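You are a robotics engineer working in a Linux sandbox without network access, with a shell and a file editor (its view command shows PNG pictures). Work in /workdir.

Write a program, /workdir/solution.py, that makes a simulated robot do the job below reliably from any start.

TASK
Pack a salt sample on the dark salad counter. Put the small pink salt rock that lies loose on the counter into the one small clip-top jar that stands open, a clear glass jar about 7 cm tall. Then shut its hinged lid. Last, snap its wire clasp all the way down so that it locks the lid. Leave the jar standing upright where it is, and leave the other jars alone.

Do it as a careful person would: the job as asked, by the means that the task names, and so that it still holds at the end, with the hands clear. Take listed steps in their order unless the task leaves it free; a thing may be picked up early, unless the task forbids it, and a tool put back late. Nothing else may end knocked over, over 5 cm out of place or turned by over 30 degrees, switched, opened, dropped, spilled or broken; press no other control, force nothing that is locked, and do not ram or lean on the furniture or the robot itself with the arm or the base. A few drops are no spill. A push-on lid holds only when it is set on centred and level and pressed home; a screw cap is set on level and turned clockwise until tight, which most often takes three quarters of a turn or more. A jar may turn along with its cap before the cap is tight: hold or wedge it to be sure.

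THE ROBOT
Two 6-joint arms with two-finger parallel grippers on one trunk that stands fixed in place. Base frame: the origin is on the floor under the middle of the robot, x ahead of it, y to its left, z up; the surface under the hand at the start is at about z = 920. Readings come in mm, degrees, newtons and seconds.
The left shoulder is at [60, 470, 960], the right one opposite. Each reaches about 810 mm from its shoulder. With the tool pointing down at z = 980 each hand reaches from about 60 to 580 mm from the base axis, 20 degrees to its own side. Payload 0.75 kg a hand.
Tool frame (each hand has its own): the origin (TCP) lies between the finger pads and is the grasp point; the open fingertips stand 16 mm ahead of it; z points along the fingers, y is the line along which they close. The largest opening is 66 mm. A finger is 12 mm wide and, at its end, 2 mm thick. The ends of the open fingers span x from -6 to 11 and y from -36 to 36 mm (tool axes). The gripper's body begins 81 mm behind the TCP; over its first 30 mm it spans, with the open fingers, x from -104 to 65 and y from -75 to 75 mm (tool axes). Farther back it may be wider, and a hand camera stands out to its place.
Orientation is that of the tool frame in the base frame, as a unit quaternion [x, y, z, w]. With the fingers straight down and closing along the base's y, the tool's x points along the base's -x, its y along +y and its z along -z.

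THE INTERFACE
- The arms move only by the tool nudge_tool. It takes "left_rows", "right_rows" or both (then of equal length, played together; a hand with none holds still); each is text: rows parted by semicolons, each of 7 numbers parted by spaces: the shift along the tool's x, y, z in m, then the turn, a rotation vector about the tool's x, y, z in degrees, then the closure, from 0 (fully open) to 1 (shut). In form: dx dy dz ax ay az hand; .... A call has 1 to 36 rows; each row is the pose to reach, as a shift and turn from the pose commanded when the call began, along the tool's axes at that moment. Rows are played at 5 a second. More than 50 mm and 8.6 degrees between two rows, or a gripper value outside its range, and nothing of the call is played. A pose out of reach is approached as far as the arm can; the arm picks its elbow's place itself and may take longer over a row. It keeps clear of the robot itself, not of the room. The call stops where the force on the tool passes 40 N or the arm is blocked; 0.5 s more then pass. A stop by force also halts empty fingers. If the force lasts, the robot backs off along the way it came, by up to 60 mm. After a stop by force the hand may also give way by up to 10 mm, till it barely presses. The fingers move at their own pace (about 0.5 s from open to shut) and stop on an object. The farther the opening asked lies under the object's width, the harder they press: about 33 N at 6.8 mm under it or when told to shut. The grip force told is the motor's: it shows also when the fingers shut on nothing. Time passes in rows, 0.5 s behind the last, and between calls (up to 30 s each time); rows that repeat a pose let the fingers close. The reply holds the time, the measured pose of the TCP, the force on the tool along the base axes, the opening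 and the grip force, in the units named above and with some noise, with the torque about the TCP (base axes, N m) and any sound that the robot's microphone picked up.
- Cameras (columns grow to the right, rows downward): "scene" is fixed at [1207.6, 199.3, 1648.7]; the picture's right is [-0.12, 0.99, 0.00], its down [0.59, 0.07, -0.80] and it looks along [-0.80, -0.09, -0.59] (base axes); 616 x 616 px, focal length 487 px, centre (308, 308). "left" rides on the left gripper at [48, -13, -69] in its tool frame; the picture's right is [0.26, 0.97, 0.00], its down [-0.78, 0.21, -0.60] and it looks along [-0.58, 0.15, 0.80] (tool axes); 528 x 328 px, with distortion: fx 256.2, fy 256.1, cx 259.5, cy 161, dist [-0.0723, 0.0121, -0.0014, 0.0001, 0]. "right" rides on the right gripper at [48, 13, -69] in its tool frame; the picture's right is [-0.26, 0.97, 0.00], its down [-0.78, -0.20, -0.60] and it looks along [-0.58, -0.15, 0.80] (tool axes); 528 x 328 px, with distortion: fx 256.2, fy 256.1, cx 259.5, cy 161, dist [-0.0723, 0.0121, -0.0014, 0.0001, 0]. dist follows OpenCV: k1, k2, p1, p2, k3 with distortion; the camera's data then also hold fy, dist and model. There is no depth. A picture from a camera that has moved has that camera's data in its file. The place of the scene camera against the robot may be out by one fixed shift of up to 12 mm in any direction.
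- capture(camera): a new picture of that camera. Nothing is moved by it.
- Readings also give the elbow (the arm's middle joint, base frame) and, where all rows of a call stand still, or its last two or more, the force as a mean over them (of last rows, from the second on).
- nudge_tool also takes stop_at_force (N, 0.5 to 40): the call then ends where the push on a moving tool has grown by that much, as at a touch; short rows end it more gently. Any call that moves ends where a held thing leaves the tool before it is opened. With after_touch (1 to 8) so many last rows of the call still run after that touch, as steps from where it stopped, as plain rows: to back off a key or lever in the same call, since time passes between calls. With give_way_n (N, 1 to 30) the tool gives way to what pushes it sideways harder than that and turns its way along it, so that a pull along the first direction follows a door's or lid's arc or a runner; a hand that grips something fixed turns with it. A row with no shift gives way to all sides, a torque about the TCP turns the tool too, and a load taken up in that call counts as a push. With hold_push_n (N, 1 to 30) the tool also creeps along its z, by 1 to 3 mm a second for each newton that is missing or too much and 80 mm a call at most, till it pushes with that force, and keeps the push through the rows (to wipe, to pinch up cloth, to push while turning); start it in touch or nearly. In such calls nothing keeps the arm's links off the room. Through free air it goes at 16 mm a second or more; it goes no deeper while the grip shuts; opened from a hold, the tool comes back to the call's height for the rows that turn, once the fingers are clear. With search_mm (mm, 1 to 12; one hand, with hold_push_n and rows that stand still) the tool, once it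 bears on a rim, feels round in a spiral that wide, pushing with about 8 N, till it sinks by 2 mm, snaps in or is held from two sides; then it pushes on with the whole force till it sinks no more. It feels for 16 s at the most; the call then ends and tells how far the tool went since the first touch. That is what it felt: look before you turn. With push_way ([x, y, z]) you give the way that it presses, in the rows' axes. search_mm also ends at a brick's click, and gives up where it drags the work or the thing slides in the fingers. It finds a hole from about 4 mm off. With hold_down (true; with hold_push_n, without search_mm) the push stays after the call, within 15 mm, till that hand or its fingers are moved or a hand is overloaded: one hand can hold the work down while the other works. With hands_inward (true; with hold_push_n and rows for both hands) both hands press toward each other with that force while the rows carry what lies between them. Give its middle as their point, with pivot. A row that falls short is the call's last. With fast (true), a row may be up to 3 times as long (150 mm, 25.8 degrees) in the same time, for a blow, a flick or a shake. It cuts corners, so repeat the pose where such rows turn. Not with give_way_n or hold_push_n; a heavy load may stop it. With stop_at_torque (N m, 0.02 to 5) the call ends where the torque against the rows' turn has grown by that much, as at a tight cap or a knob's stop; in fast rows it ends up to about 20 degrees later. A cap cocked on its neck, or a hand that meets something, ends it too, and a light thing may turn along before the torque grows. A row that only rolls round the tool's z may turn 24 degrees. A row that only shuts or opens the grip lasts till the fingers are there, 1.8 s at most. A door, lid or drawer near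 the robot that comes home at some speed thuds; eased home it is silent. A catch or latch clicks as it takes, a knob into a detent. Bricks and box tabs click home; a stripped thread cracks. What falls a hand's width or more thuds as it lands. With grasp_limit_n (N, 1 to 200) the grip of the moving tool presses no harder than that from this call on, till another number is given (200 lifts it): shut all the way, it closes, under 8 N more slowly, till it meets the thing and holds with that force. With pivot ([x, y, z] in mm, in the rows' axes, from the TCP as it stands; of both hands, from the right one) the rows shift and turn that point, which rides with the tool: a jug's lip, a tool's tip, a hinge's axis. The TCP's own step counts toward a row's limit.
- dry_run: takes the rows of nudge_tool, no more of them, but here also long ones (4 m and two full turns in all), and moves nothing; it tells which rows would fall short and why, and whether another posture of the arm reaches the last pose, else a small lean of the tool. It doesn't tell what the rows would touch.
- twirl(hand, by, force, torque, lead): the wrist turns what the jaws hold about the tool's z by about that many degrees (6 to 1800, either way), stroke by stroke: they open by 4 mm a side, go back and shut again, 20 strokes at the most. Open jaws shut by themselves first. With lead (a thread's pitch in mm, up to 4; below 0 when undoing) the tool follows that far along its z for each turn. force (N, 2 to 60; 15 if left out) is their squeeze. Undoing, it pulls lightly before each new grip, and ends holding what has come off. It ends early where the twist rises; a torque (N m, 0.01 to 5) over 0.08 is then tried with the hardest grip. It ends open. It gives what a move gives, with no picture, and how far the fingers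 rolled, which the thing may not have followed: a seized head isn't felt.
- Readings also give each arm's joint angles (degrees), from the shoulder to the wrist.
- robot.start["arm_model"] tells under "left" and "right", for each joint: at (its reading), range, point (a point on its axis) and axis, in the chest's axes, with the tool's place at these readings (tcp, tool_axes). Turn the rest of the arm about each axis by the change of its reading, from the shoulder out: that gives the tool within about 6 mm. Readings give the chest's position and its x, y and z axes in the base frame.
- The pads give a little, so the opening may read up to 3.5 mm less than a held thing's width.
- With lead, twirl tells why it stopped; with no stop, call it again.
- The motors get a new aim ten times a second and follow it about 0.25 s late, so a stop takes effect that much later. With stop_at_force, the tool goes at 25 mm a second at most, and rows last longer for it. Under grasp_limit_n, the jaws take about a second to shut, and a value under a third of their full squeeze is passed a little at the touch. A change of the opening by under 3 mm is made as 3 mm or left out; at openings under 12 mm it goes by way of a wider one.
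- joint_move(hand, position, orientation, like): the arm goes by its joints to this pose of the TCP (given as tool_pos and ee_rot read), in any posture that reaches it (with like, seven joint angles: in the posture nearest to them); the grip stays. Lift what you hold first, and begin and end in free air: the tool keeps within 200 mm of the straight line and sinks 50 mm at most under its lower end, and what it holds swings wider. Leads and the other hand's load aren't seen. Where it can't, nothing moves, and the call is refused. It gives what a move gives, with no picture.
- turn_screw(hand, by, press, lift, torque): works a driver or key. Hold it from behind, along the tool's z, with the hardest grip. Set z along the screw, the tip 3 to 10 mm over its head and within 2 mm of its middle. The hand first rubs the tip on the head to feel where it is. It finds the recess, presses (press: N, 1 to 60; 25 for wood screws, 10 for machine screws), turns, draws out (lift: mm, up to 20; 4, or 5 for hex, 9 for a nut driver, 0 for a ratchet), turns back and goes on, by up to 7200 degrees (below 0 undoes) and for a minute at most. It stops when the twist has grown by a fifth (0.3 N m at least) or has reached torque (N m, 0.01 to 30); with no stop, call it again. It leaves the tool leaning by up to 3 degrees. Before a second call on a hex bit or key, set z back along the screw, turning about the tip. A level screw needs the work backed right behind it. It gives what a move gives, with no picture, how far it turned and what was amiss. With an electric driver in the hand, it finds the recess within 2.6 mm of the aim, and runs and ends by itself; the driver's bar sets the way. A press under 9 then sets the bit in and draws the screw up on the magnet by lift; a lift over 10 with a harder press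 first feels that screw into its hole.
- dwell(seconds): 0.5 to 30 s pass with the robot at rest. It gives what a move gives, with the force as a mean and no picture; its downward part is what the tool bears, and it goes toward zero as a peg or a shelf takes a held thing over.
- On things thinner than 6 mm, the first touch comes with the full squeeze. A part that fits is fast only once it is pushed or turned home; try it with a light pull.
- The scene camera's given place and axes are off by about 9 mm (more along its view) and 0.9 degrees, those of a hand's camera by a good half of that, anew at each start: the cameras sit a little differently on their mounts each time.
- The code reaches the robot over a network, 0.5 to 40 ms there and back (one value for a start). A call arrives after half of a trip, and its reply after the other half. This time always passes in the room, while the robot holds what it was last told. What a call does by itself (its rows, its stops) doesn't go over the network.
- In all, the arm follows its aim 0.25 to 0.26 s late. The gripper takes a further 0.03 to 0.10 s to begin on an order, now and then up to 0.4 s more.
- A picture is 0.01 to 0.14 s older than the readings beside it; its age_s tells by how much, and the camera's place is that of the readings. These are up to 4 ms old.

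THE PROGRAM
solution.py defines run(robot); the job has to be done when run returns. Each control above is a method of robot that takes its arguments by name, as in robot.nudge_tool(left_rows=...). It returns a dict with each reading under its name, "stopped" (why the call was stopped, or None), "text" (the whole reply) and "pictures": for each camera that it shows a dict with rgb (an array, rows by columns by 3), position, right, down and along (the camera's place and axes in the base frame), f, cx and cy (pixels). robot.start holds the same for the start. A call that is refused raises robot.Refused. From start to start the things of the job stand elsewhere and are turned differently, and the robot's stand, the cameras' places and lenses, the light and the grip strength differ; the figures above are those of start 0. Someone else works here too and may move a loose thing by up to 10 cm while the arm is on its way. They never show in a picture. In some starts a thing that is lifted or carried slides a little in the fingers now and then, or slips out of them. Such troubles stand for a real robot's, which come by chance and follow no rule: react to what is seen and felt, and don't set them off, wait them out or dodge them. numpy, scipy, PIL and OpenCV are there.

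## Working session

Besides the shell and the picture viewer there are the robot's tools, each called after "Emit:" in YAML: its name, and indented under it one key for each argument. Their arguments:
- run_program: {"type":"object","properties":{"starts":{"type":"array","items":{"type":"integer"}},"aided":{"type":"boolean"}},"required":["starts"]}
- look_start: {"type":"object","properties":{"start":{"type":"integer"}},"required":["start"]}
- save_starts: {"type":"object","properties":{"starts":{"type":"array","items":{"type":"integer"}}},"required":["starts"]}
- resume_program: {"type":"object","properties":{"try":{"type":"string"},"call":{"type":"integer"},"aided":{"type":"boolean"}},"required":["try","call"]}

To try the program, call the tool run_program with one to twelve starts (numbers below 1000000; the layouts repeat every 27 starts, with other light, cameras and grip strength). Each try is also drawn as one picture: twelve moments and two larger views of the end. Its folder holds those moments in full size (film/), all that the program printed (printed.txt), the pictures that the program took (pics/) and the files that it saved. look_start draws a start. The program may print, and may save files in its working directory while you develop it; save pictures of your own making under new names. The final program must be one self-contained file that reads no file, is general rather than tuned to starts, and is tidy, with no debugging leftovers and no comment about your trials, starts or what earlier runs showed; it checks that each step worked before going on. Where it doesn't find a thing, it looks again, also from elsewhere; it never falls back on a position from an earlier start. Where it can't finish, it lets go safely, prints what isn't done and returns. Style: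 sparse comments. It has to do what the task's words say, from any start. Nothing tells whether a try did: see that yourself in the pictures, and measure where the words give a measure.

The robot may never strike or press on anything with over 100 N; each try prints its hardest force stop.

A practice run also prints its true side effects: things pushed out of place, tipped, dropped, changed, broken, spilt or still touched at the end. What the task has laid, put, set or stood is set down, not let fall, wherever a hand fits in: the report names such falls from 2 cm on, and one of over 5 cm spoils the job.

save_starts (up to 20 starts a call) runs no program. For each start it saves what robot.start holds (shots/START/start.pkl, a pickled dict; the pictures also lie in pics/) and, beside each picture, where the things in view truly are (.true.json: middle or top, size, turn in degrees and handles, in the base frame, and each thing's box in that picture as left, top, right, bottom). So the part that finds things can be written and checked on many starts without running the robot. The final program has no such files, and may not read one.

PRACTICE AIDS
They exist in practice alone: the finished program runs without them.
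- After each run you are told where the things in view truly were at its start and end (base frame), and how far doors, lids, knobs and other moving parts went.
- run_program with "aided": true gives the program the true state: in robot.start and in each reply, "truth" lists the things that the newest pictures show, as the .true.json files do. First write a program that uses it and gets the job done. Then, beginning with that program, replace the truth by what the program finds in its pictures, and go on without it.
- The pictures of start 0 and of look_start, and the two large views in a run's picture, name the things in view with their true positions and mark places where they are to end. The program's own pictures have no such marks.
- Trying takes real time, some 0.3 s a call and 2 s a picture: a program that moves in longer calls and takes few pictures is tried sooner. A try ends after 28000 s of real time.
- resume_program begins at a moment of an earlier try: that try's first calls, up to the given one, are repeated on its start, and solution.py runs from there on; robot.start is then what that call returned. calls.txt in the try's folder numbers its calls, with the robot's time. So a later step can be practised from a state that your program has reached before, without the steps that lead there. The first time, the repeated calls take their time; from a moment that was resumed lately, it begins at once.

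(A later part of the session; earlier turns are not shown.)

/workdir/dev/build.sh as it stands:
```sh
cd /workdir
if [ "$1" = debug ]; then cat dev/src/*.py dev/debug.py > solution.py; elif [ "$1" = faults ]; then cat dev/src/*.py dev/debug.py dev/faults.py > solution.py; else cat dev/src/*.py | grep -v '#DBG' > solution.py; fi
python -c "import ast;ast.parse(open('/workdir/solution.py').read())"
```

```bash
cd /workdir && cat dev/src/4_arm.py dev/src/5_cell.py
```

```text
STIFFNESS = np.array([100., 265., 227., 100., 75., 25.]) * 1000 * np.radians(1) ** 2
JOINT_LOW, JOINT_HIGH = np.array([-120, -70, 23, -165, 15, -165]), np.array([120, 67, 160, 165, 122, 165])
STRETCHED = 60.
JOINT_EASE = np.array([10, 5, 25, 70, 12, 20])


def box_points(low, high):
    points = grid(*[np.linspace(a, b, int((b - a) / 20) + 2) for a, b in zip(low, high)])
    return points[((points == low) | (points == high)).any(1)]


CAMERA_BRACKET = box_points([-112, -25, -155], [-35, 25, -100])
HAND_BODY = np.vstack([CAMERA_BRACKET, box_points([-35, -75, -140], [35, 75, -97]),
                       box_points([35, -30, -125], [63, 30, -88]), box_points([-38, -38, -240], [38, 38, -140])])
HELD_ROCK = np.array([d / norm(d) * (ROCK_RADIUS + 3) for d in grid(*[[-1, 0, 1]] * 3) if d.any()]) - 3 * UP


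def finger_points(opening):
    """Points on the two fingers in tool axes, measured from between their tips."""
    depth = np.array([0., 4, 8, 12, 16, 20, 25, 31, 38, 46, 55, 66, 80, 97])
    inner, outer = opening / 2 + .1 * depth, opening / 2 + 2.5 + .52 * np.minimum(depth, 60)
    back, front = -4.8 - .35 * depth, 4.7 + .19 * depth
    section = [(back, inner), (0 * depth, inner), (front, inner), (front, (inner + outer) / 2), (front, outer),
               (0 * depth, outer), (-front, outer), ((back - front) / 2, (inner + outer) / 2)]
    finger = np.vstack([np.c_[x, y, -depth] for x, y in section])
    return np.vstack([finger, finger * MIRROR])


def at(pose, points):
    return pose[0] + points @ pose[1].T


def backed(pose, distance):
    return pose[0] - pose[1][:, 2] * distance, pose[1]


def raised(pose, height):
    return pose[0] + UP * height, pose[1]


def between(start, end, spacing):
    turn = to_rotvec(start[1].T @ end[1])
    count = int(max(norm(end[0] - start[0]) / spacing, norm(turn) / 5)) + 1
    return [(start[0] + (end[0] - start[0]) * t, start[1] @ from_rotvec(turn * t))
            for t in np.arange(1, count + 1) / count]


def strain(q):
    """The cost of a posture near the joints' limits; infinite beyond them."""
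    if q is None:
        return np.inf
    slack = np.minimum(q - JOINT_LOW, JOINT_HIGH - q)
    return np.inf if slack.min() < 0 else float(np.sum(np.maximum(1 - slack / JOINT_EASE, 0) ** 2 * [1, 1, 3, 1, 1, 1]))


def lag(q, way):
    """How far friction and weight leave the joints from their aim, by the way they last turned."""
    load = np.sin(np.radians(q[1] + CRANK))
    forward = np.array([-.15, .1 + .45 * load, 0, -.15, -.15, -.2])
    backward = np.array([.15, 1.45 + 1.7 * load, .85, .15, .3, .2])
    return (forward * (1 + way) + backward * (1 - way)) / 2


class Arm(Linkage):
    """One arm, driven in true joint angles as the belief has them."""

    def __init__(self, robot, side):
        super().__init__(side)
        self.robot = robot
        self.belief = None
        self.clicked = False
        self.read(robot.start)
        self.command = self.reported
        self.opening = WIDE
        self.holding = False
        self.parked = False
        self.goal, self.way, self.bias = self.reading, np.zeros(6), np.zeros(6)
        self.pictures = [robot.start['pictures'][side]]
        view, (tip, axes) = View(self.pictures[0]), self.reported
        self.mount = self.given_mount = TIP + (view.place - tip) @ axes, axes.T @ view.axes
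        self.sightings = []

    def read(self, reply):
        self.reply = reply
        self.clicked |= 'click' in reply['text']
        axes = Rotation.from_quat(reply[f'{self.side}_ee_rot']).as_matrix()
        self.reported = reply[f'{self.side}_tool_pos'] + axes @ TIP, axes
        self.width = reply[f'{self.side}_grip_width']
        joints = np.delete(reply[f'{self.side}_joint angles'], 2) * [-self.hand, 1, 1, -self.hand, 1, -self.hand]
        exact = self.inverse(*self.reported)
        self.reading = exact if exact is not None and abs(exact - joints).max() < .4 else joints

    @property
    def offsets(self):
        return self.belief.mean[self.slots]

    @property
    def joints(self):
        return self.reading + self.offsets

    @property
    def pose(self):
        return self.forward(self.joints)

    def camera(self, q):
        tip, axes = self.forward(q)
        return tip + axes @ (self.mount[0] - TIP), axes @ self.mount[1]

    def take_over(self):
        """Rows are relative to the commanded pose, which is unknown at the start and after a stop: set it anew."""
        tip, axes = self.forward(self.reading - lag(self.reading, 0))
        try:
            self.read(self.robot.joint_move(hand=self.side, position=(tip - axes @ TIP).tolist(),
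                                            orientation=Rotation.from_matrix(axes).as_quat().tolist(),
                                            like=list(self.reply[f'{self.side}_joint angles'])))
        except self.robot.Refused as refusal:
            print(f'going on from an estimated pose: {refusal}')
        self.command = tip, axes
        self.goal, self.way, self.bias = self.reading, np.zeros(6), np.zeros(6)

    def send(self, poses, openings):
        for first in range(0, len(poses), 36):
            tip, axes = self.command
            rows = []
            for pose, opening in zip(poses[first:first + 36], openings[first:]):
                shift = (pose[0] - pose[1] @ TIP - tip + axes @ TIP) @ axes / 1000
                closure = np.clip(1 - opening / WIDE, 0, 1)
                rows.append(' '.join(f'{v:.6f}' for v in (*shift, *to_rotvec(axes.T @ pose[1]), closure)))
            self.read(self.robot.nudge_tool(**{f'{self.side}_rows': '; '.join(rows)}))
            self.command = poses[first + len(rows) - 1]
            stopped = self.reply['stopped']
            if stopped:
                self.take_over()
                raise (ForceStop if 'force' in stopped else Setback)(stopped)

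    def play(self, path, opening=None, rest=1):
        """Play postures, one a row, aiming off by the joints' lag; the opening changes evenly."""
        poses, last = [], self.command
        for q in np.asarray(path) - self.offsets:
            turn = q - self.goal
            self.way = self.way + (np.sign(turn) - self.way) * np.minimum(abs(turn) / .2, 1)
            self.goal = q
            pose = self.forward(q - lag(q, self.way) - self.bias)
            step = pose[0] - last[0] - (pose[1] - last[1]) @ TIP
            short = norm(step) < 49 and norm(to_rotvec(last[1].T @ pose[1])) < 8.5
            poses += [pose] if short else between(last, pose, 40)
            last = pose
        opening = self.opening if opening is None else opening
        openings = list(np.linspace(self.opening, opening, len(poses) + 1)[1:])
        self.opening = opening
        self.send(poses + [last] * rest, openings + [opening] * rest)

    def follow(self, path, opening=None, rest=1):
        """Play a path. Near full stretch friction alone can trip the force limit; then go on more slowly."""
        for tries_left in (2, 1, 0):
            try:
                return self.play(path, opening, rest)
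            except ForceStop:
                if not tries_left or self.reading[2] > STRETCHED:
                    raise
                nearest = np.argmin([norm(self.forward(q)[0] - self.pose[0]) + norm(q - self.joints) for q in path])
                ahead = np.repeat(np.vstack([self.joints, path[nearest:]]), 2, 0)
                path = (ahead[1:-1] + ahead[2:]) / 2

    def solve(self, poses):
        path = [self.inverse(*pose) for pose in poses]
        if any(q is None for q in path):
            raise Setback('a pose is out of reach')
        return path

    def glide(self, pose, spacing=10., opening=None):
        self.follow(self.solve(between(self.forward(self.goal + self.offsets), pose, spacing)), opening)

    def settle(self, pose, tolerance=1.3):
        """Glide to a pose in two stages, taking out the first one's error, then aim the wrist at it."""
        halfway = between(self.forward(self.goal + self.offsets), pose, 1.)
        self.glide(halfway[len(halfway) // 2], 7.)
        self.bias = self.bias + .7 * (self.reading - self.goal)
        self.glide(pose, 6.)
        for _ in range(2):
            tip, slope = jacobian(lambda q: self.forward(q)[0], self.joints)
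            ease = np.array([.3, 0, 0, 1, 1, 0])
            slope = slope * ease
            step = slope.T @ np.linalg.solve(slope @ slope.T + np.eye(3), pose[0] - tip)
            if not tolerance < norm(slope @ step) < 8:
                return
            self.bias = self.bias - step * ease
            self.way = np.where(abs(step * ease) > .1, np.sign(step), self.way)
            self.follow([self.goal + self.offsets])

    def grip(self, opening, rest=2, rows=1):
        """Move the fingers while the joints are held well within their friction."""
        self.way = np.clip(self.way, -.4, .4)
        self.follow([self.goal + self.offsets] * rows, min(opening, WIDE), rest)

    def yielding(self, pose, point, force):
        """The posture to aim at so that this point of the hand presses with a force while the pose holds."""
        q = self.solve([pose])[0]
        local = (point - pose[0]) @ pose[1]
        return q + force @ jacobian(lambda v: at(self.forward(v), local), q)[1] / STIFFNESS

    def unhidden(self):
        """The pixels of the hand camera that the fingers and their load leave free."""
        view = View(self.pictures[0], self.mount[0] - TIP, self.mount[1])
        fingers = finger_points(self.width if self.holding else WIDE).reshape(2, -1, 3)
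        for body in [f[f[:, 2] > -70] for f in fingers] + [HELD_ROCK] * self.holding:
            cv2.fillConvexPoly(view.clear, cv2.convexHull(view.project(body).astype(np.int32)), 0)
        return cv2.erode(view.clear, np.ones((7, 7), np.uint8))

    def view(self):
        picture = self.robot.capture(camera=self.side)['pictures'][self.side]
        if len(self.pictures) < 3 and self.width > WIDE - .6:
            self.pictures.append(picture)
            self.mount = locate_camera(self.pictures, *self.given_mount)
        view = View(picture, *self.camera(self.joints))
        view.clear = self.unhidden()
        return view


def box_distance(points, half):
    beyond = abs(points) - half
    return norm(np.maximum(beyond, 0)) + np.minimum(beyond.max(-1), 0)


def radial(points):
    return np.stack([norm(points[..., :2]), points[..., 2]], -1)


def wall_distance(points):
    half = np.array([JAR_RADIUS - MOUTH_RADIUS, JAR_HEIGHT]) / 2
    return box_distance(radial(points) - [MOUTH_RADIUS, 0] - half, half)


def lid_distance(points, angle):
    return box_distance(radial((points - LID_PIVOT) @ ry(-angle) - [36, 0, 3.5]), [LID_RADIUS, 4.5])


def clasp_distance(points, angle):
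    half = np.array([4, CLASP_WIDTH / 2, CLASP_LENGTH / 2])
    return box_distance((points - CLASP_PIVOT) @ ry(angle) - [3, 0, half[2]], half)


class Cell:
    """Both arms and what is known of the counter: moving about safely and looking."""

    def __init__(self, robot):
        self.robot = robot
        self.arms = [Arm(robot, 'left'), Arm(robot, 'right')]
        self.belief = Belief(self.arms)
        for arm in self.arms:
            arm.belief = self.belief
        self.arm = None
        self.lid, self.clasp = LID_OPEN, CLASP_OPEN
        self.fit = None
        self.free_spots = {}
        self.views = deque(maxlen=10)

    def from_jar(self, pose):
        axes = rz(self.belief.yaw)
        return self.belief.foot + axes @ pose[0], axes @ pose[1]

    def room(self, points):
        """The least distance of these points from the counter and the jar."""
        local = (points - self.belief.foot) @ rz(self.belief.yaw)
        return min(local[:, 2].min(), wall_distance(local).min(), lid_distance(local, self.lid).min(),
                   clasp_distance(local, self.clasp).min())

    def exposure(self, pose):
        """How far the hand reaches, low down, beyond the free counter around the jar and the rock."""
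        points = at(pose, np.vstack([HAND_BODY[::5], np.zeros(3)])) - self.belief.foot * UP
        spots = [spot[:2] for spot in self.free_spots.values()]
        away = norm(points[:, None, :2] - np.linspace(spots[0], spots[-1], 6)).min(1) if spots else np.inf
        return max(np.minimum(away - 200, 250 - points[:, 2]).max(), 0)

    def body_fits(self, arm, q, margin=6.):
        pose = arm.forward(q)
        elbow, wrist, _ = arm.chain(q)
        links = np.vstack([np.linspace(elbow, wrist, 16)[:-2], np.linspace(arm.shoulder, elbow, 12)])
        body = at(pose, HAND_BODY)
        return (self.room(body) > margin and norm(body[:len(CAMERA_BRACKET), None] - links).min() > 36
                and norm(body - arm.shoulder).min() > 120)

    def hand_room(self, arm, pose):
        return self.room(at(pose, np.vstack([finger_points(arm.width), finger_points(arm.opening), HELD_ROCK])))

    def effort(self, arm, poses):
        """The cost of going through these poses with this arm; infinite where it cannot."""
        path = []
        for pose in poses:
            path.append(arm.inverse(*pose))
            if strain(path[-1]) == np.inf:
                return np.inf
        if len(path) > 1 and abs(np.diff(path, axis=0)).max() > 70:
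            return np.inf
        return max(map(strain, path)) + abs(path[0] - arm.joints).max() / 150

    def choose(self, options):
        """The cheapest of the options (cost, arm, poses, finish) that fits, as (cost, arm, plan).

        finish() does the slow part of planning; it gives a further cost and the plan, or None.
        """
        ranked = [(cost + self.effort(arm, poses), arm, poses, finish) for cost, arm, poses, finish in options]
        best = np.inf, None, None
        for cost, arm, poses, finish in sorted(ranked, key=lambda option: option[0]):
            if cost >= best[0]:
                break
            cost += max(map(self.exposure, poses)) / 25
            if cost < best[0] and all(self.body_fits(arm, q) for q in arm.solve(poses)):
                extra, plan = finish() or (np.inf, None)
                if cost + extra < best[0]:
                    best = cost + extra, arm, plan
        return best

    def travel(self, arm, pose):
        """Go to a pose through free air, over the top where the direct way is too tight."""
        start, goal = arm.goal + arm.offsets, arm.solve([pose])[0]
        ends = [arm.forward(start), pose]
        margin = min(20, *[self.hand_room(arm, end) - 2 for end in ends])
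        allowed = max(map(self.exposure, ends)) + 10
        best = np.inf, None
        for first, second in sorted(product((0, 6, 13, 22, 35), repeat=2), key=sum):
            corners = [start, start - [0, first, 0, 0, 0, 0], goal - [0, second, 0, 0, 0, 0], goal]
            path = np.vstack([np.linspace(a, b, int((abs(b - a) * [2, 2, 2, 1, 1, 1]).max() / 3) + 2)
                              for a, b in zip(corners, corners[1:])])
            poses = [arm.forward(q) for q in path]
            risk = (max(margin - min(self.hand_room(arm, p) for p in poses), 0) * 10
                    + max(max(map(self.exposure, poses)) - allowed, 0))
            if risk < best[0]:
                risk += 20 * sum(not self.body_fits(arm, q, 4.) for q in path)
            if risk < best[0]:
                best = risk, path
            if risk == 0:
                break
        arm.bias = np.zeros(6)
        arm.follow(self.paced(arm, best[1]), rest=2)

    @staticmethod
    def paced(arm, path):
        """A path resampled into rows, with a gentle start and stop."""
        poses = [arm.forward(q) for q in path]
        steps = [max(norm(b[0] - a[0]) / (25 if arm.holding else 36), norm(to_rotvec(a[1].T @ b[1])) / 7.5)
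                 for a, b in zip(poses, poses[1:])]
        along = np.r_[0, np.cumsum(np.maximum(steps, abs(np.diff(path, axis=0)).max(1) / 10) + 1e-6)]
        speeds = np.convolve(np.ones(int(along[-1]) + 1), np.ones(3))
        times = np.cumsum(speeds) / speeds.sum() * along[-1]
        return np.stack([np.interp(times, along, joint) for joint in path.T], 1)

    def park(self, arm):
        if not arm.parked:
            self.travel(arm, (arm.shoulder + [215, -40 * arm.hand, 250], pointing(-10 * arm.hand, 12)))
            arm.parked = True

    def use(self, arm):
        for other in self.arms:
            if other is not arm:
                self.park(other)
        if arm.parked:
            arm.take_over()
        self.arm, arm.parked = arm, False

    def back_off(self):
        """Get the working hand out into free air after a setback."""
        arm = self.arm
        if arm is None or arm.parked:
            return
        try:
            if arm.holding and not self.still_holding(arm):
                arm.holding = False
            if not arm.holding:
                arm.grip(arm.width + 10)
            if self.hand_room(arm, arm.pose) < 15:
                out = [arm.inverse(*pose) for pose in between(arm.pose, raised(backed(arm.pose, 35), 15), 10)]
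                arm.follow([q for q in out if q is not None] or [arm.joints - [0, 5, 0, 0, 0, 0]])
            if not arm.holding:
                arm.grip(WIDE)
        except Setback as setback:
            print(f'while backing off: {setback}')
        arm.take_over()

    @staticmethod
    def still_holding(arm):
        arm.grip(0, rest=1)
        return 17 < arm.width < 38

    def look(self, arm, points, earlier=(), wish=lambda sight: 0):
        """Take a view of the points, from elsewhere than the earlier camera poses."""
        self.use(arm)
        if not arm.holding and arm.opening < WIDE:
            arm.grip(WIDE, rest=1)
        target = (points.min(0) + points.max(0)) / 2
        outward = heading(target - arm.shoulder)
        probe = View(arm.pictures[0])
        probe.clear = arm.unhidden()
        spots = [(0, -.38), (.45, -.35), (-.45, -.35)] if arm.holding else [(0, -.2)]
        turns = [pointing(outward + side, lean, side + roll) for roll in range(-180, 180, 30)
                 for lean, side in [(0, 0), *product((15, 30, 45, 58), (-90, -45, 0, 45, 90))]]

        def finish(pose):
            if self.hand_room(arm, pose) > 25:
                probe.place, probe.axes = at(pose, arm.mount[0] - TIP), pose[1] @ arm.mount[1]
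                return 6 * (1 - probe.sees(points).mean()), pose

        options = []
        for axes, spot in product(turns, spots):
            sight = axes @ arm.mount[1] @ [*spot, 1] / norm([*spot, 1])
            slope = np.degrees(np.arcsin(-sight[2]))
            likeness = sum(max(1 - norm(to_rotvec(old.T @ axes @ arm.mount[1])) / 70, 0)
                           + .5 * max(1 - norm(old[:, 2] - axes @ arm.mount[1][:, 2]) / .6, 0) for old in earlier)
            for distance in (190, 230, 280, 350, 440) if slope > 25 else ():
                pose = target - sight * distance - axes @ (arm.mount[0] - TIP), axes
                cost = (distance - 190) / 60 + ((slope - 58) / 20) ** 2 + 4 * likeness + wish(sight)
                options.append((cost, arm, [pose], partial(finish, pose)))
        _, _, pose = self.choose(options)
        if pose is None:
            return None
        self.travel(arm, pose)
        return self.remember(arm.view())

    def scene_view(self):
        return self.remember(View(self.robot.capture(camera='scene')['pictures']['scene']))

    def remember(self, view):
        self.views.append(copy(view))
        return view

    def survey(self):
        """Views of the whole counter: from the scene camera, then from both hands held high."""
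        yield self.scene_view()
        for arm in self.arms:
            self.park(arm)
        yield self.scene_view()
        for arm, inward in product(self.arms, (-20, 20, 55)):
            self.use(arm)
            azimuth = -inward * arm.hand
            self.travel(arm, (arm.shoulder + rz(azimuth) @ [330, 0, 255], pointing(azimuth, 5)))
            yield arm.view()

    def sight_jar(self, arm, view):
        """Update the jar's place, lid and clasp from a hand's view; False where it does not show there."""
        belief = self.belief
        doubt = belief.spread_of(belief.JAR[:2]).max() if len(arm.sightings) < 2 else 0
        ray = belief.foot + JAR_MIDDLE - view.place
        for reach, swing in ((min(30 + 2 * doubt, 80), 32), (135, 180)):
            span = np.arange(-reach, reach + 1, 3)
            feet = belief.foot + grid(span, span, [0] if arm.sightings else [-16, -8, 0, 8, 16]) @ [[1, 0, 0], [0, 1, 0], ray / ray[2]]
            fit = fit_jar(view, feet, belief.yaw + np.arange(-swing, swing, 4), self.lid, self.clasp, len(arm.sightings) > 1)
            if not (fit and fit.is_sure()):
                continue
            if not belief.see_jar(arm, fit, 5):
                before = belief.mean.copy(), belief.cov.copy()
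                belief.expect_jar(fit.pose, fit.pose[5], 30)
                if not belief.see_jar(arm, fit, 5):
                    belief.mean, belief.cov = before
                    continue
            self.fit, self.lid, self.clasp = fit, fit.lid, fit.clasp
            self.free_spots['jar'] = belief.foot
            arm.sightings.append(view.axes)
            return True
        return False

    def confirm_jar(self, arm):
        """Whether the part of the jar that shows from here is where it is believed to be."""
        belief = self.belief
        fit = JarFit(arm.view(), belief.mean[belief.JAR], self.lid, self.clasp, [10, 10, 4, 1, 1, 10, 2], (6, 3, 2))
        belief.loosen_jar(1.5)
        self.probe = fit  #DBG
        return fit.score > .42 and fit.share > .25 and belief.see_jar(arm, fit, 4)

    def look_at_jar(self, arm, wish=lambda sight: 0, earlier=()):
        """Look until this arm has seen the jar from enough sides to work on it precisely."""
        failed = []
        while len(failed) < 3:
            points = at(self.from_jar((np.zeros(3), np.eye(3))), jar_outline(self.lid, self.clasp)[0][::3, 0])
            view = self.look(arm, points, [*earlier, *failed] + arm.sightings * (len(arm.sightings) < 3), wish)
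            if view is None:
                return False
            if not self.sight_jar(arm, view):
                failed.append(view.axes)
            elif len(arm.sightings) >= 3:
                return True
        return False

    def nearest_arm(self, place):
        return min(self.arms, key=lambda arm: norm(place[:2] - arm.shoulder[:2]))

    def find_jar(self):
        feet = grid(np.arange(200, 850, 3), np.arange(-800, 800, 3), [self.belief.foot[2]])
        if self.fit:
            feet = feet[norm(feet - self.fit.guess[:3]) < 180]
        for view in self.survey():
            guesses = jar_candidates(view, feet, np.arange(0, 360, 8), self.lid, self.clasp, 8)
            fits = [JarFit(view, guess, self.lid, self.clasp, [20, 20, 5, 1, 1, 20, 1], (3, 2)) for guess in guesses]
            best = max(filter(JarFit.is_sure, fits), key=lambda fit: fit.merit, default=None)
            if best:
                self.belief.expect_jar(best.pose, best.pose[5], 25)
                self.free_spots['jar'] = self.belief.foot
                if self.look_at_jar(self.nearest_arm(best.pose)):
                    return
        raise Failure('the jar was not found')

    def check_jar(self, arm, wish=lambda sight: 0, earlier=()):
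        self.belief.loosen_jar(6)
        if not self.look_at_jar(arm, wish, earlier):
            self.find_jar()
            raise Setback('the jar was not where it had stood')

    def ready(self, arm, wish=lambda sight: 0):
        """Whether this arm can go to work at once; if not, it looks at the jar first."""
        if arm is self.arm and len(arm.sightings) >= 3:
            return True
        self.check_jar(arm, wish)
        return False

    def sight_rock(self, arm, view):
        belief = self.belief
        for merit, place in find_rocks(view, belief.foot[2]):
            if merit > ROCK_MERIT and norm(place - belief.rock) < 170:
                if not belief.see_rock(arm, view, place, 3.5):
                    belief.expect_rock(place, 30)
                    belief.see_rock(arm, view, place, np.inf)
                self.free_spots['rock'] = belief.rock
                return True
        return False

    def look_at_rock(self, arm):
        failed = []
        while len(failed) < 2:
            view = self.look(arm, self.belief.rock + 2 * HELD_ROCK, failed)
            if view is None:
                return False
            if self.sight_rock(arm, view):
                return True
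            failed.append(view.axes)
        return False

    def find_rock(self):
        tried = []
        for view in self.survey():
            rocks = [(merit - max(norm(place - self.belief.foot) - 350, 0) / 500, place)
                     for merit, place in find_rocks(view, self.belief.foot[2])]
            for merit, place in sorted(rocks, key=lambda rock: -rock[0])[:2]:
                if merit > ROCK_MERIT and sum(norm(place - old) < 40 for old in tried) < 2:
                    tried.append(place)
                    self.belief.expect_rock(place, 30)
                    self.free_spots['rock'] = place
                    if self.look_at_rock(self.nearest_arm(place)):
                        return True
                    del self.free_spots['rock']
        return False
```

```bash
cd /workdir && cat dev/t_plan.py dev/t_draw.py dev/tr.sh && sh dev/build.sh debug && cat dev/src/*.py > dev/bak/v045.py
```

```text
import glob,pickle,json,time,sys
for f in sorted(glob.glob('/workdir/dev/src/*.py')):exec(open(f).read())
class R:
    class Refused(Exception):pass
for s in map(int,sys.argv[1:]) if sys.argv[1:] else list(range(27))+[35,38,39,41,47]:
    R.start=pickle.load(open(f'/workdir/shots/{s}/start.pkl','rb'));T={t['name']:t for t in json.load(open(f'/workdir/shots/{s}/pics/000_scene.true.json'))['things']}
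    J=Job(R);B=J.belief;j=T['clip-top jar'];B.expect_jar(j['centre'],j['yaw']-90,1);B.mean[14]=j['foot_top_z'][0];B.expect_rock(T['small pink salt rock']['centre'],1);J.free_spots=dict(jar=B.foot,rock=B.rock);t=time.time();o=''
    a=J.arm=J.choose_rock_arm();g=J.plan_grasp(a,B.rock);r=J.plan_release(a,26)
    o+='%s grasp %.1f l%.0f rel %s'%(a.side[0],g[0],lean_of(g[2][1]),'%.1f l%.0f z%.0f'%(r[0],lean_of(r[2][1]),r[2][0][2]) if r[1] else 'RELAY');t1=time.time()
    del J.free_spots['rock'];c,a,p=J.plan_lid();o+=' | lid %s %.1f l%.0f'%(a.side[0],c,lean_of(p[0][1])) if a else ' | NO LID';J.arm=a;J.lid=0;J.first_yaw=B.yaw;t2=time.time()
    try:
        while 1:
            m,a,p=J.choose_clasp_move();J.arm=a
            if m==J.stroke:J.clasp-=p[1];o+=' | %s%.0f>%.0f'%(a.side[0],min(q[2] for q in a.solve(p[0])),J.clasp)
            elif m==J.draw_up:J.clasp=30;o+=' | DRAW %s l%.0f b%.0f'%(a.side[0],lean_of(p[2][0][1]),min(q[2] for q in a.solve(p[2])))
            else:o+=' | sq %s x%.0f l%.0f'%(a.side[0],p[0][0],lean_of(p[2]));break
    except Setback as f:o+=' NO_CLASP'
    print(s,o,'(%.0f %.0f %.0fs)'%(t1-t,t2-t1,time.time()-t2),flush=True)
import glob,pickle,json,time,sys
for f in sorted(glob.glob('/workdir/dev/src/*.py')):exec(open(f).read())
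np.set_printoptions(precision=1,suppress=True,linewidth=200)
class R:
    class Refused(Exception):pass
def job(s):
    R.start=pickle.load(open(f'/workdir/shots/{s}/start.pkl','rb'));T={t['name']:t for t in json.load(open(f'/workdir/shots/{s}/pics/000_scene.true.json'))['things']}
    J=Job(R);B=J.belief;j=T['clip-top jar'];B.expect_jar(j['centre'],j['yaw']-90,1);B.mean[14]=j['foot_top_z'][0];B.expect_rock(T['small pink salt rock']['centre'],1);J.free_spots=dict(jar=B.foot);J.lid=0
    return J
if __name__=='__main__':
  J=job(2777);B=J.belief
  for cl in (100,53):
    J.clasp=cl;c,a,p=J.plan_draw();pt,entry,poses,away,op=p
    loc=lambda P:((P[0]-B.foot)@rz(B.yaw),rz(-B.yaw)@P[1])
    P=loc(poses[0]);print(cl,c,op[0],P)
    f=finger_points(op[0])
    print('     ',np.arange(24,-1,-3))
    for z in range(10,-7,-2):
        print('%3d'%z,' '.join('%4.1f/%4.1f'%(min(lid_distance(h,0).min(),wall_distance(h).min()),clasp_distance(h,cl).min()) for x in range(24,-1,-3) for h in [at(P,f)+[x,0,z]]))
# compact trace: tr.sh RUN [from_time] [to_time]
awk -v a=${2:-0} -v b=${3:-9999} '$1+0>=a && $1+0<=b' /workdir/runs/$1/trace.txt | sed -E 's/\. / /g; s/\.\]/]/g; s/ +/ /g; s/\[ /[/g; s/ rock\?? [-0-9]+ [-0-9]+ [0-9]+//; s/ lean / l/; s/ err / e/; s/ tip / /; s/ jar / /; s/-0([] ])/0\1/g' | cut -c1-170
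```

Emit:
run_program:
  starts: [38,2765,300008,0,26,12,108,145]

```text
start 38: the program ran to its end; ended at 186 s after 86 calls; force stops 0; side effects: none; picture: runs/051_start38/film.png
truly, at the start (base frame, mm): small pink salt rock middle [539.0, 92.0, 925.0], turned 178.0 degrees; clip-top jar middle [460.0, -55.0, 946.0], turned 84.0 degrees; clip-top jar lid middle [400.0, -49.0, 1011.0], turned to 125.0 degrees (shut 0.0, open 125.0); clip-top jar clasp middle [517.0, -61.0, 948.0], turned to 100.0 degrees (shut 0.0, open 100.0); clump of cucumber slices middle [561.0, -458.0, 1011.0], turned -162.0 degrees; clump of cucumber slices middle [527.0, -495.0, 1011.0], turned -102.0 degrees; clump of cucumber slices middle [537.0, -474.0, 973.0], turned -129.0 degrees; big cork lid middle [576.0, -506.0, 1119.0], turned 84.0 degrees; clump of cucumber slices middle [556.0, -460.0, 935.0], turned -156.0 degrees
truly, at the end (base frame, mm): small pink salt rock middle [461.0, -65.0, 930.0], turned 31.0 degrees; clip-top jar middle [453.0, -55.0, 946.0], turned 84.0 degrees; clip-top jar lid middle [453.0, -55.0, 989.0], turned to -0.0 degrees (shut 0.0, open 125.0); clip-top jar clasp middle [495.0, -59.0, 977.0], turned to 0.0 degrees (shut 0.0, open 100.0); big cork lid middle [576.0, -506.0, 1119.0], turned 84.0 degrees; clump of cucumber slices middle [527.0, -495.0, 1011.0], turned -102.0 degrees; clump of cucumber slices middle [561.0, -458.0, 1011.0], turned -162.0 degrees; clump of cucumber slices middle [542.0, -543.0, 1011.0], turned -42.0 degrees; clump of cucumber slices middle [537.0, -474.0, 973.0], turned -129.0 degrees; clump of cucumber slices middle [529.0, -523.0, 973.0], turned -69.0 degrees; clump of cucumber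 slices middle [526.0, -500.0, 935.0], turned -96.0 degrees; big pickle jar middle [576.0, -506.0, 1010.0], turned 84.0 degrees; clump of cucumber slices middle [584.0, -456.0, 973.0], turned 171.0 degrees; clump of cucumber slices middle [609.0, -469.0, 1011.0], turned 138.0 degrees; clump of cucumber slices middle [591.0, -553.0, 1011.0], turned 18.0 degrees; clump of cucumber slices middle [556.0, -460.0, 935.0], turned -156.0 degrees
truly, parts that move: clip-top jar lid turns from 0 (shut) to 125 (open) degrees: 125 at the start, -0 to 125 on the way, -0 at the end; clip-top jar clasp turns from 0 (shut) to 100 (open) degrees: 100 at the start, -0 to 100 on the way, 0 at the end

start 2765: the program ran to its end; ended at 139 s after 64 calls; force stops 0; side effects: none; picture: runs/051_start2765/film.png
truly, at the start (base frame, mm): small pink salt rock middle [539.0, 92.0, 944.0], turned 178.0 degrees; clip-top jar middle [460.0, -55.0, 966.0], turned 84.0 degrees; clip-top jar lid middle [400.0, -49.0, 1031.0], turned to 125.0 degrees (shut 0.0, open 125.0); clip-top jar clasp middle [517.0, -61.0, 968.0], turned to 100.0 degrees (shut 0.0, open 100.0)
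truly, at the end (base frame, mm): clip-top jar middle [460.0, -55.0, 966.0], turned 84.0 degrees; clip-top jar lid middle [400.0, -49.0, 1031.0], turned to 125.0 degrees (shut 0.0, open 125.0); clip-top jar clasp middle [517.0, -61.0, 968.0], turned to 100.0 degrees (shut 0.0, open 100.0); big cork lid middle [576.0, -506.0, 1139.0], turned 84.0 degrees; clump of cucumber slices middle [527.0, -495.0, 1031.0], turned -102.0 degrees; clump of cucumber slices middle [561.0, -458.0, 1031.0], turned -162.0 degrees; clump of cucumber slices middle [542.0, -543.0, 1031.0], turned -42.0 degrees; clump of cucumber slices middle [537.0, -474.0, 993.0], turned -129.0 degrees; clump of cucumber slices middle [529.0, -523.0, 993.0], turned -69.0 degrees; clump of cucumber slices middle [526.0, -500.0, 955.0], turned -96.0 degrees; big pickle jar middle [576.0, -506.0, 1030.0], turned 84.0 degrees; clump of cucumber slices middle [584.0, -456.0, 993.0], turned 171.0 degrees; clump of cucumber slices middle [609.0, -469.0, 1031.0], turned 138.0 degrees; clump of cucumber slices middle [556.0, -460.0, 955.0], turned -156.0 degrees; clump of cucumber slices middle [591.0, -553.0, 1031.0], turned 18.0 degrees; clump of cucumber slices middle [568.0, -555.0, 993.0], turned -9.0 degrees
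truly, parts that move: clip-top jar lid turns from 0 (shut) to 125 (open) degrees: 125 at the start, 125 to 125 on the way, 125 at the end; clip-top jar clasp turns from 0 (shut) to 100 (open) degrees: 100 at the start, 100 to 100 on the way, 100 at the end
Not finished, the salt rock was not found: the salt rock is not in the jar, the lid is not shut, the clasp is not locked.

start 300008: the program ran to its end; ended at 181 s after 88 calls; force stops 0; side effects: none; picture: runs/051_start300008/film.png
truly, at the start (base frame, mm): small pink salt rock middle [539.0, 92.0, 930.0], turned 178.0 degrees; clip-top jar middle [460.0, -56.0, 951.0], turned 84.0 degrees; clip-top jar lid middle [400.0, -50.0, 1016.0], turned to 125.0 degrees (shut 0.0, open 125.0); clip-top jar clasp middle [517.0, -61.0, 953.0], turned to 100.0 degrees (shut 0.0, open 100.0)
truly, at the end (base frame, mm): small pink salt rock middle [466.0, -60.0, 935.0], turned 9.0 degrees; clip-top jar middle [454.0, -54.0, 951.0], turned 83.0 degrees; clip-top jar lid middle [454.0, -54.0, 994.0], turned to -0.0 degrees (shut 0.0, open 125.0); clip-top jar clasp middle [495.0, -59.0, 982.0], turned to 0.0 degrees (shut 0.0, open 100.0); big cork lid middle [576.0, -506.0, 1124.0], turned 84.0 degrees; clump of cucumber slices middle [527.0, -495.0, 1016.0], turned -102.0 degrees; clump of cucumber slices middle [560.0, -458.0, 1016.0], turned -162.0 degrees; clump of cucumber slices middle [542.0, -543.0, 1016.0], turned -42.0 degrees; clump of cucumber slices middle [537.0, -474.0, 978.0], turned -129.0 degrees; clump of cucumber slices middle [529.0, -524.0, 978.0], turned -69.0 degrees; clump of cucumber slices middle [526.0, -500.0, 940.0], turned -96.0 degrees; big pickle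 jar middle [576.0, -506.0, 1015.0], turned 84.0 degrees; clump of cucumber slices middle [584.0, -457.0, 978.0], turned 171.0 degrees; clump of cucumber slices middle [609.0, -469.0, 1016.0], turned 138.0 degrees; clump of cucumber slices middle [591.0, -554.0, 1016.0], turned 18.0 degrees; clump of cucumber slices middle [555.0, -460.0, 940.0], turned -156.0 degrees
truly, parts that move: clip-top jar lid turns from 0 (shut) to 125 (open) degrees: 125 at the start, -0 to 125 on the way, -0 at the end; clip-top jar clasp turns from 0 (shut) to 100 (open) degrees: 100 at the start, -0 to 100 on the way, 0 at the end

start 0: the program ran to its end; ended at 175 s after 98 calls; force stops 0; side effects: none; picture: runs/051_start0/film.png
truly, at the start (base frame, mm): small pink salt rock middle [496.0, 296.0, 935.0], turned 100.0 degrees; clip-top jar middle [510.0, 490.0, 956.0], turned 88.0 degrees; clip-top jar lid middle [450.0, 493.0, 1021.0], turned to 125.0 degrees (shut 0.0, open 125.0); clip-top jar clasp middle [568.0, 488.0, 958.0], turned to 100.0 degrees (shut 0.0, open 100.0); iced tea dispenser clasp middle [465.0, -171.0, 1255.0], turned to 0.0 degrees (shut 0.0, open 100.0); iced tea dispenser middle [513.0, -171.0, 1115.0], turned -90.0 degrees; iced tea dispenser lid middle [541.0, -171.0, 1267.0], turned to -0.0 degrees (shut 0.0, open 125.0); wooden block middle [541.0, -171.0, 945.0], turned -90.0 degrees
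truly, at the end (base frame, mm): small pink salt rock middle [508.0, 492.0, 940.0], turned 113.0 degrees; clip-top jar middle [510.0, 490.0, 956.0], turned 88.0 degrees; clip-top jar lid middle [510.0, 490.0, 999.0], turned to -0.0 degrees (shut 0.0, open 125.0); clip-top jar clasp middle [552.0, 489.0, 987.0], turned to 0.0 degrees (shut 0.0, open 100.0); iced tea dispenser clasp middle [465.0, -171.0, 1255.0], turned to 0.0 degrees (shut 0.0, open 100.0); iced tea dispenser tap middle [393.0, -171.0, 1036.0], turned to 0.0 degrees (shut 0.0, open 90.0); iced tea dispenser lid middle [541.0, -171.0, 1267.0], turned to -0.0 degrees (shut 0.0, open 125.0); iced tea dispenser middle [513.0, -171.0, 1115.0], turned -90.0 degrees
truly, parts that move: clip-top jar lid turns from 0 (shut) to 125 (open) degrees: 125 at the start, -0 to 125 on the way, -0 at the end; clip-top jar clasp turns from 0 (shut) to 100 (open) degrees: 100 at the start, -0 to 100 on the way, 0 at the end; iced tea dispenser clasp turns from 0 (shut) to 100 (open) degrees: 0 at the start, 0 to 0 on the way, 0 at the end; iced tea dispenser lid turns from 0 (shut) to 125 (open) degrees: -0 at the start, -0 to -0 on the way, -0 at the end; iced tea dispenser tap turns from 0 (shut) to 90 (open) degrees: 0 at the start, 0 to 0 on the way, 0 at the end

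start 26: the program ran to its end; ended at 211 s after 110 calls; force stops 0; side effects: none; picture: runs/051_start26/film.png
truly, at the start (base frame, mm): small pink salt rock middle [463.0, 405.0, 931.0], turned -142.0 degrees; clip-top jar middle [414.0, 159.0, 952.0], turned 51.0 degrees; clip-top jar lid middle [367.0, 198.0, 1017.0], turned to 125.0 degrees (shut 0.0, open 125.0); clip-top jar clasp middle [459.0, 123.0, 954.0], turned to 100.0 degrees (shut 0.0, open 100.0); clump of cucumber slices middle [446.0, -343.0, 1017.0], turned -32.0 degrees; big cork lid middle [472.0, -301.0, 1125.0], turned 94.0 degrees; clump of cucumber slices middle [422.0, -299.0, 1017.0], turned -92.0 degrees; clump of cucumber slices middle [429.0, -326.0, 979.0], turned -59.0 degrees; clump of cucumber slices middle [495.0, -345.0, 1017.0], turned 28.0 degrees; clump of cucumber slices middle [473.0, -351.0, 979.0], turned 1.0 degrees; clump of cucumber slices middle [450.0, -346.0, 941.0], turned -26.0 degrees; big pickle jar middle [472.0, -301.0, 1016.0], turned 94.0 degrees; clump of cucumber slices middle [429.0, -276.0, 979.0], turned -119.0 degrees; clump of cucumber slices middle [449.0, -257.0, 1017.0], turned -152.0 degrees; clump of cucumber slices middle [422.0, -304.0, 941.0], turned -86.0 degrees; clump of cucumber slices middle [522.0, -303.0, 1017.0], turned 88.0 degrees
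truly, at the end (base frame, mm): small pink salt rock middle [408.0, 158.0, 936.0], turned 164.0 degrees; clip-top jar middle [414.0, 158.0, 952.0], turned 53.0 degrees; clip-top jar lid middle [414.0, 158.0, 995.0], turned to -0.0 degrees (shut 0.0, open 125.0); clip-top jar clasp middle [448.0, 133.0, 983.0], turned to 0.0 degrees (shut 0.0, open 100.0); big cork lid middle [472.0, -301.0, 1125.0], turned 94.0 degrees; clump of cucumber slices middle [446.0, -343.0, 1017.0], turned -32.0 degrees; clump of cucumber slices middle [422.0, -299.0, 1017.0], turned -92.0 degrees; clump of cucumber slices middle [429.0, -326.0, 979.0], turned -59.0 degrees; clump of cucumber slices middle [495.0, -345.0, 1017.0], turned 28.0 degrees; clump of cucumber slices middle [473.0, -351.0, 979.0], turned 1.0 degrees; clump of cucumber slices middle [449.0, -257.0, 1017.0], turned -152.0 degrees; clump of cucumber slices middle [429.0, -276.0, 979.0], turned -119.0 degrees; big pickle jar middle [472.0, -301.0, 1016.0], turned 94.0 degrees; clump of cucumber slices middle [450.0, -346.0, 941.0], turned -26.0 degrees; clump of cucumber slices middle [422.0, -304.0, 941.0], turned -86.0 degrees; clump of cucumber slices middle [522.0, -303.0, 1017.0], turned 88.0 degrees
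truly, parts that move: clip-top jar lid turns from 0 (shut) to 125 (open) degrees: 125 at the start, -0 to 125 on the way, -0 at the end; clip-top jar clasp turns from 0 (shut) to 100 (open) degrees: 100 at the start, -0 to 100 on the way, 0 at the end

start 12: the program ran to its end; ended at 290 s after 140 calls; force stops 0; side effects: none; picture: runs/051_start12/film.png
truly, at the start (base frame, mm): small pink salt rock middle [657.0, 47.0, 944.0], turned 108.0 degrees; clip-top jar middle [530.0, -222.0, 965.0], turned 47.0 degrees; clip-top jar lid middle [485.0, -181.0, 1030.0], turned to 125.0 degrees (shut 0.0, open 125.0); clip-top jar clasp middle [572.0, -261.0, 967.0], turned to 100.0 degrees (shut 0.0, open 100.0); iced tea dispenser middle [676.0, 609.0, 1124.0], turned 96.0 degrees; wooden block middle [648.0, 606.0, 954.0], turned 96.0 degrees
truly, at the end (base frame, mm): small pink salt rock middle [521.0, -226.0, 949.0], turned 87.0 degrees; clip-top jar middle [527.0, -220.0, 965.0], turned 53.0 degrees; clip-top jar lid middle [527.0, -220.0, 1008.0], turned to -0.0 degrees (shut 0.0, open 125.0); clip-top jar clasp middle [561.0, -245.0, 996.0], turned to 0.0 degrees (shut 0.0, open 100.0); clump of cucumber slices middle [635.0, -610.0, 1030.0], turned -90.0 degrees
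truly, parts that move: clip-top jar lid turns from 0 (shut) to 125 (open) degrees: 125 at the start, -0 to 125 on the way, -0 at the end; clip-top jar clasp turns from 0 (shut) to 100 (open) degrees: 100 at the start, -0 to 100 on the way, 0 at the end

start 108: the program ran to its end; ended at 200 s after 112 calls; force stops 0; side effects: none; picture: runs/051_start108/film.png
truly, at the start (base frame, mm): small pink salt rock middle [496.0, 96.0, 940.0], turned 100.0 degrees; clip-top jar middle [510.0, 290.0, 961.0], turned 88.0 degrees; clip-top jar lid middle [450.0, 293.0, 1026.0], turned to 125.0 degrees (shut 0.0, open 125.0); clip-top jar clasp middle [568.0, 288.0, 963.0], turned to 100.0 degrees (shut 0.0, open 100.0); iced tea dispenser middle [513.0, -371.0, 1120.0], turned -90.0 degrees; iced tea dispenser lid middle [541.0, -371.0, 1272.0], turned to -0.0 degrees (shut 0.0, open 125.0); wooden block middle [541.0, -371.0, 950.0], turned -90.0 degrees
truly, at the end (base frame, mm): small pink salt rock middle [499.0, 284.0, 945.0], turned 143.0 degrees; clip-top jar middle [508.0, 290.0, 961.0], turned 88.0 degrees; clip-top jar lid middle [508.0, 290.0, 1004.0], turned to -0.0 degrees (shut 0.0, open 125.0); clip-top jar clasp middle [550.0, 289.0, 992.0], turned to 0.0 degrees (shut 0.0, open 100.0); iced tea dispenser clasp middle [465.0, -371.0, 1260.0], turned to 0.0 degrees (shut 0.0, open 100.0); iced tea dispenser tap middle [393.0, -371.0, 1041.0], turned to 0.0 degrees (shut 0.0, open 90.0); iced tea dispenser lid middle [541.0, -371.0, 1272.0], turned to -0.0 degrees (shut 0.0, open 125.0); iced tea dispenser middle [513.0, -371.0, 1120.0], turned -90.0 degrees; wooden block middle [541.0, -371.0, 950.0], turned -90.0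 degrees; clump of cucumber slices middle [517.0, 719.0, 1026.0], turned -36.0 degrees; big cork lid middle [546.0, 759.0, 1134.0], turned -90.0 degrees; clump of cucumber slices middle [502.0, 736.0, 988.0], turned -63.0 degrees; clump of cucumber slices middle [497.0, 764.0, 1026.0], turned -96.0 degrees; clump of cucumber slices middle [567.0, 713.0, 1026.0], turned 24.0 degrees; clump of cucumber slices middle [544.0, 709.0, 988.0], turned -3.0 degrees
truly, parts that move: clip-top jar lid turns from 0 (shut) to 125 (open) degrees: 125 at the start, -0 to 125 on the way, -0 at the end; clip-top jar clasp turns from 0 (shut) to 100 (open) degrees: 100 at the start, -0 to 100 on the way, 0 at the end; iced tea dispenser lid turns from 0 (shut) to 125 (open) degrees: -0 at the start, -0 to -0 on the way, -0 at the end; iced tea dispenser tap turns from 0 (shut) to 90 (open) degrees: 0 at the start, 0 to 0 on the way, 0 at the end; iced tea dispenser clasp turns from 0 (shut) to 100 (open) degrees: 0 at the start, 0 to 0 on the way, 0 at the end

start 145: the program ran to its end; ended at 305 s after 157 calls; force stops 0; side effects: none; picture: runs/051_start145/film.png
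truly, at the start (base frame, mm): small pink salt rock middle [532.0, 62.0, 939.0], turned 115.0 degrees; clip-top jar middle [473.0, -132.0, 961.0], turned 170.0 degrees; clip-top jar lid middle [463.0, -192.0, 1026.0], turned to 125.0 degrees (shut 0.0, open 125.0); clip-top jar clasp middle [483.0, -75.0, 963.0], turned to 100.0 degrees (shut 0.0, open 100.0)
truly, at the end (base frame, mm): small pink salt rock middle [466.0, -129.0, 944.0], turned 114.0 degrees; clip-top jar middle [477.0, -123.0, 961.0], turned 168.0 degrees; clip-top jar lid middle [477.0, -123.0, 1004.0], turned to -0.0 degrees (shut 0.0, open 125.0); clip-top jar clasp middle [485.0, -82.0, 992.0], turned to 0.0 degrees (shut 0.0, open 100.0); clump of cucumber slices middle [543.0, -597.0, 1026.0], turned -100.0 degrees; big cork lid middle [593.0, -606.0, 1134.0], turned 86.0 degrees; clump of cucumber slices middle [576.0, -559.0, 1026.0], turned -160.0 degrees; clump of cucumber slices middle [553.0, -576.0, 988.0], turned -127.0 degrees; clump of cucumber slices middle [543.0, -602.0, 950.0], turned -94.0 degrees; clump of cucumber slices middle [599.0, -556.0, 988.0], turned 173.0 degrees; clump of cucumber slices middle [571.0, -561.0, 950.0], turned -154.0 degrees; clump of cucumber slices middle [625.0, -568.0, 1026.0], turned 140.0 degrees; big pickle jar middle [593.0, -606.0, 1025.0], turned 86.0 degrees; clump of cucumber slices middle [609.0, -653.0, 1026.0], turned 20.0 degrees; clump of cucumber slices middle [642.0, -615.0, 1026.0], turned 80.0 degrees
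truly, parts that move: clip-top jar lid turns from 0 (shut) to 125 (open) degrees: 125 at the start, -0 to 125 on the way, -0 at the end; clip-top jar clasp turns from 0 (shut) to 100 (open) degrees: 100 at the start, -0 to 100 on the way, 0 at the end
```

```bash
cd /workdir && cat runs/051_start2765/printed.txt; sh dev/tr.sh 051_start2765 | head -90; ls runs/051_start2765/pics | head -50
```

```text
Not finished, the salt rock was not found: the salt rock is not in the jar, the lid is not shut, the clasp is not locked.
 4.7 l park/travel 7 e[0 0 0] [-241 468 290] l12 F [2 1 -3] w 65.9 g 0.1 
 7.2 r look/travel 10 e[2 0 2] [-31 -45 140] l30 F [3 3 8] w 65.9 g 0.0 
 7.2 SEE True 0.59 [-10.2 -2.4 9.8 -0.3 2.3 -2.2] 1.5 [465.2 -58.5 929.4] yaw -5.9 lid 125 cl 100.0 
 15.9 r look/travel 23 e[0 -1 1] [-25 -31 157] l30 F [-14 -21 -13] w 65.9 g 0.0 
 15.9 SEE True 0.67 [0.8 2.1 3 -0.3 -0.7 0.2] 1.1 [464 -58.2 931.3] yaw -5.3 lid 125 cl 100.0 
 20.8 r look/travel 12 e[1 0 -2] [4 -29 158] l30 F [8 8 0] w 65.9 g 0.0 
 20.8 SEE True 0.72 [-0.3 -0.1 -1.5 -0.1 0 -0.3] 0.9 [464.1 -58.1 931.1] yaw -5.5 lid 125 cl 99.7 
 28.6 r park/travel 30 e[0 -1 0] [-152 -389 279] l12 F [-1 0 2] w 65.9 g 0.0 
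 33.8 l look/travel 19 e[1 -2 5] [41 176 96] l30 F [-3 2 3] w 65.9 g 0.0 
 33.8 SEE rock True ['1.55'] [-2.2 7 ] [548.2 87.5 945.1] h 14.0 
 39.1 l look/travel 12 e[2 -1 -5] [0 59 134] l58 F [8 -3 6] w 65.9 g 0.1 
 39.1 SEE True 0.63 [1.7 -2 2.3 -0.7 0.2 4 ] 2.0 [461.6 -56.6 931.4] yaw -4.7 lid 125 cl 100.0 
 46.2 l look/travel 16 e[-1 1 -2] [-32 68 124] l45 F [19 -13 3] w 65.9 g 0.1 
 46.2 SEE True 0.54 [0.8 -0.6 0.3 -0.4 -0.7 0.3] 1.1 [460.9 -55.9 931.3] yaw -4.7 lid 125 cl 97.6 
 52.4 l look/travel 22 e[1 0 -2] [-10 60 137] l30 F [-13 17 -10] w 65.9 g 0.1 
 52.4 SEE True 0.64 [-1 -2.7 3 -0.5 -1.1 0.4] 2.0 [459.3 -54.1 931.6] yaw -4.9 lid 125 cl 100.0 
 55.8 l look/travel 9 e[0 -1 -4] [55 201 86] l30 F [17 -13 4] w 65.9 g 0.0 
 55.8 SEE rock True ['1.40', '-0.48'] [-0.5 -1 ] [538.4 95.8 946.2] h 14.5 
 55.8 PLAN pick/plan_grasp 1.7 left 0.1s
 58.4 l pick/travel 9 e[-1 0 1] [46 155 58] l24 F [-17 18 -7] w 65.9 g 0.1 
 58.4 SEE rock True ['1.44'] [-0.2 -0.9] [538 95.8 946.2] h 14.5 
 59.7 l pick/grip 1 e[-1 0 1] [47 155 58] l24 F [-3 1 0] w 56.0 g 0.0 
 61.2 l settle/glide 5 e[-2 2 0] [56 157 34] l24 F [-2 1 4] w 56.0 g 0.2 
 62.7 l settle/glide 5 e[-2 0 -4] [66 156 7] l23 F [-17 15 -2] w 56.0 g 0.1 
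 63.6 l pick/settle 2 e[1 -1 -3] [69 155 9] l25 F [-10 10 1] w 56.0 g 0.1 
 65.5 l pick/grip 6 e[2 -1 1] [70 155 12] l25 F [-11 10 0] w 26.0 g 22.1 
 66.5 l still_holding/grip 2 e[2 -1 1] [70 155 12] l25 F [-11 9 0] w 25.8 g 32.5 
 68.4 l pick/glide 7 e[3 -2 1] [51 153 58] l25 F [6 -6 -6] w 25.8 g 32.7 
 68.4 PLAN put_in/plan_release inf None 0.8s
 80.9 l set_down/travel 10 e[-1 -1 -1] [-57 175 60] l0 F [13 -14 1] w 25.6 g 31.6 
 83.5 l set_down/glide 10 e[0 0 1] [-56 175 11] l0 F [1 -2 5] w 25.6 g 31.7 
 85.2 l set_down/grip 6 e[0 0 1] [-56 176 11] l0 F [-4 6 -3] w 53.6 g 0.0 heard: thud, thud 
 87.1 l set_down/glide 7 e[0 0 0] [-56 176 61] l0 F [-5 4 -8] w 53.6 g 0.0 
 92.5 l park/travel 24 e[-1 1 1] [-226 468 279] l12 F [-2 -1 2] w 53.6 g 0.0 
 95.8 l survey/travel 10 e[-2 -3 1] [-144 623 284] l5 F [-8 -4 -10] w 53.6 g 0.1 
 98.6 l survey/travel 11 e[-1 -1 2] [-125 401 285] l5 F [2 1 3] w 53.6 g 0.0 
101.2 l survey/travel 10 e[-1 -5 -1] [-231 230 282] l5 F [0 -3 0] w 53.6 g 0.0 
104.0 l park/travel 11 e[0 1 1] [-225 467 279] l12 F [7 -3 12] w 53.6 g 0.0 
107.2 r survey/travel 10 e[-1 0 1] [-45 -535 284] l5 F [-15 7 -21] w 65.9 g 0.1 
110.0 r survey/travel 11 e[0 2 -1] [-63 -307 282] l5 F [-4 -2 -5] w 65.9 g 0.1 
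112.6 r survey/travel 10 e[-1 -1 -1] [-197 -165 283] l5 F [-4 -6 -9] w 65.9 g 0.1 
117.3 r look/travel 20 e[-1 1 3] [-18 -14 165] l30 F [-13 -19 -10] w 65.9 g 0.0 
117.3 SEE True 0.67 [0.5 0.8 1.2 -0.4 0.1 0.2] 0.7 [459.6 -52.7 932.1] yaw -4.8 lid 125 cl 100.0 
126.0 r look/travel 35 e[1 -2 2] [-20 -24 161] l30 F [5 4 8] w 65.9 g 0.1 
126.0 SEE True 0.68 [0.5 -0.7 -0.8 0.2 0.1 -0.6] 0.4 [459.9 -53.5 932 ] yaw -5.3 lid 125 cl 100.0 
130.0 r look/travel 12 e[1 0 -1] [-22 -3 161] l30 F [17 17 8] w 65.9 g 0.2 
130.0 SEE True 0.68 [-0.2 -0.2 0.6 -0.1 -0.1 0.1] 0.3 [459.7 -53.7 932.1] yaw -5.3 lid 125 cl 100.0 
132.1 r back_off/grip 3 e[1 1 -1] [-21 -2 161] l30 F [12 12 5] w 65.9 g 0.1 
133.2 r back_off/grip 3 e[1 1 -1] [-21 -2 161] l30 F [11 11 6] w 65.9 g 0.1 
138.8 r park/travel 21 e[-4 -2 2] [-153 -394 280] l12 F [1 -1 8] w 65.9 g 0.1 
000_left.json
000_left.png
000_right.json
000_right.png
000_scene.json
000_scene.png
003_scene.json
003_scene.png
007_right.json
007_right.png
010_right.json
010_right.png
012_right.json
012_right.png
013_scene.json
013_scene.png
019_left.json
019_left.png
022_left.json
022_left.png
025_left.json
025_left.png
028_left.json
028_left.png
030_left.json
030_left.png
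033_left.json
033_left.png
048_scene.json
048_scene.png
051_scene.json
051_scene.png
054_left.json
054_left.png
057_left.json
057_left.png
059_left.json
059_left.png
064_right.json
064_right.png
067_right.json
067_right.png
069_right.json
069_right.png
072_right.json
072_right.png
075_right.json
075_right.png
077_right.json
077_right.png
```

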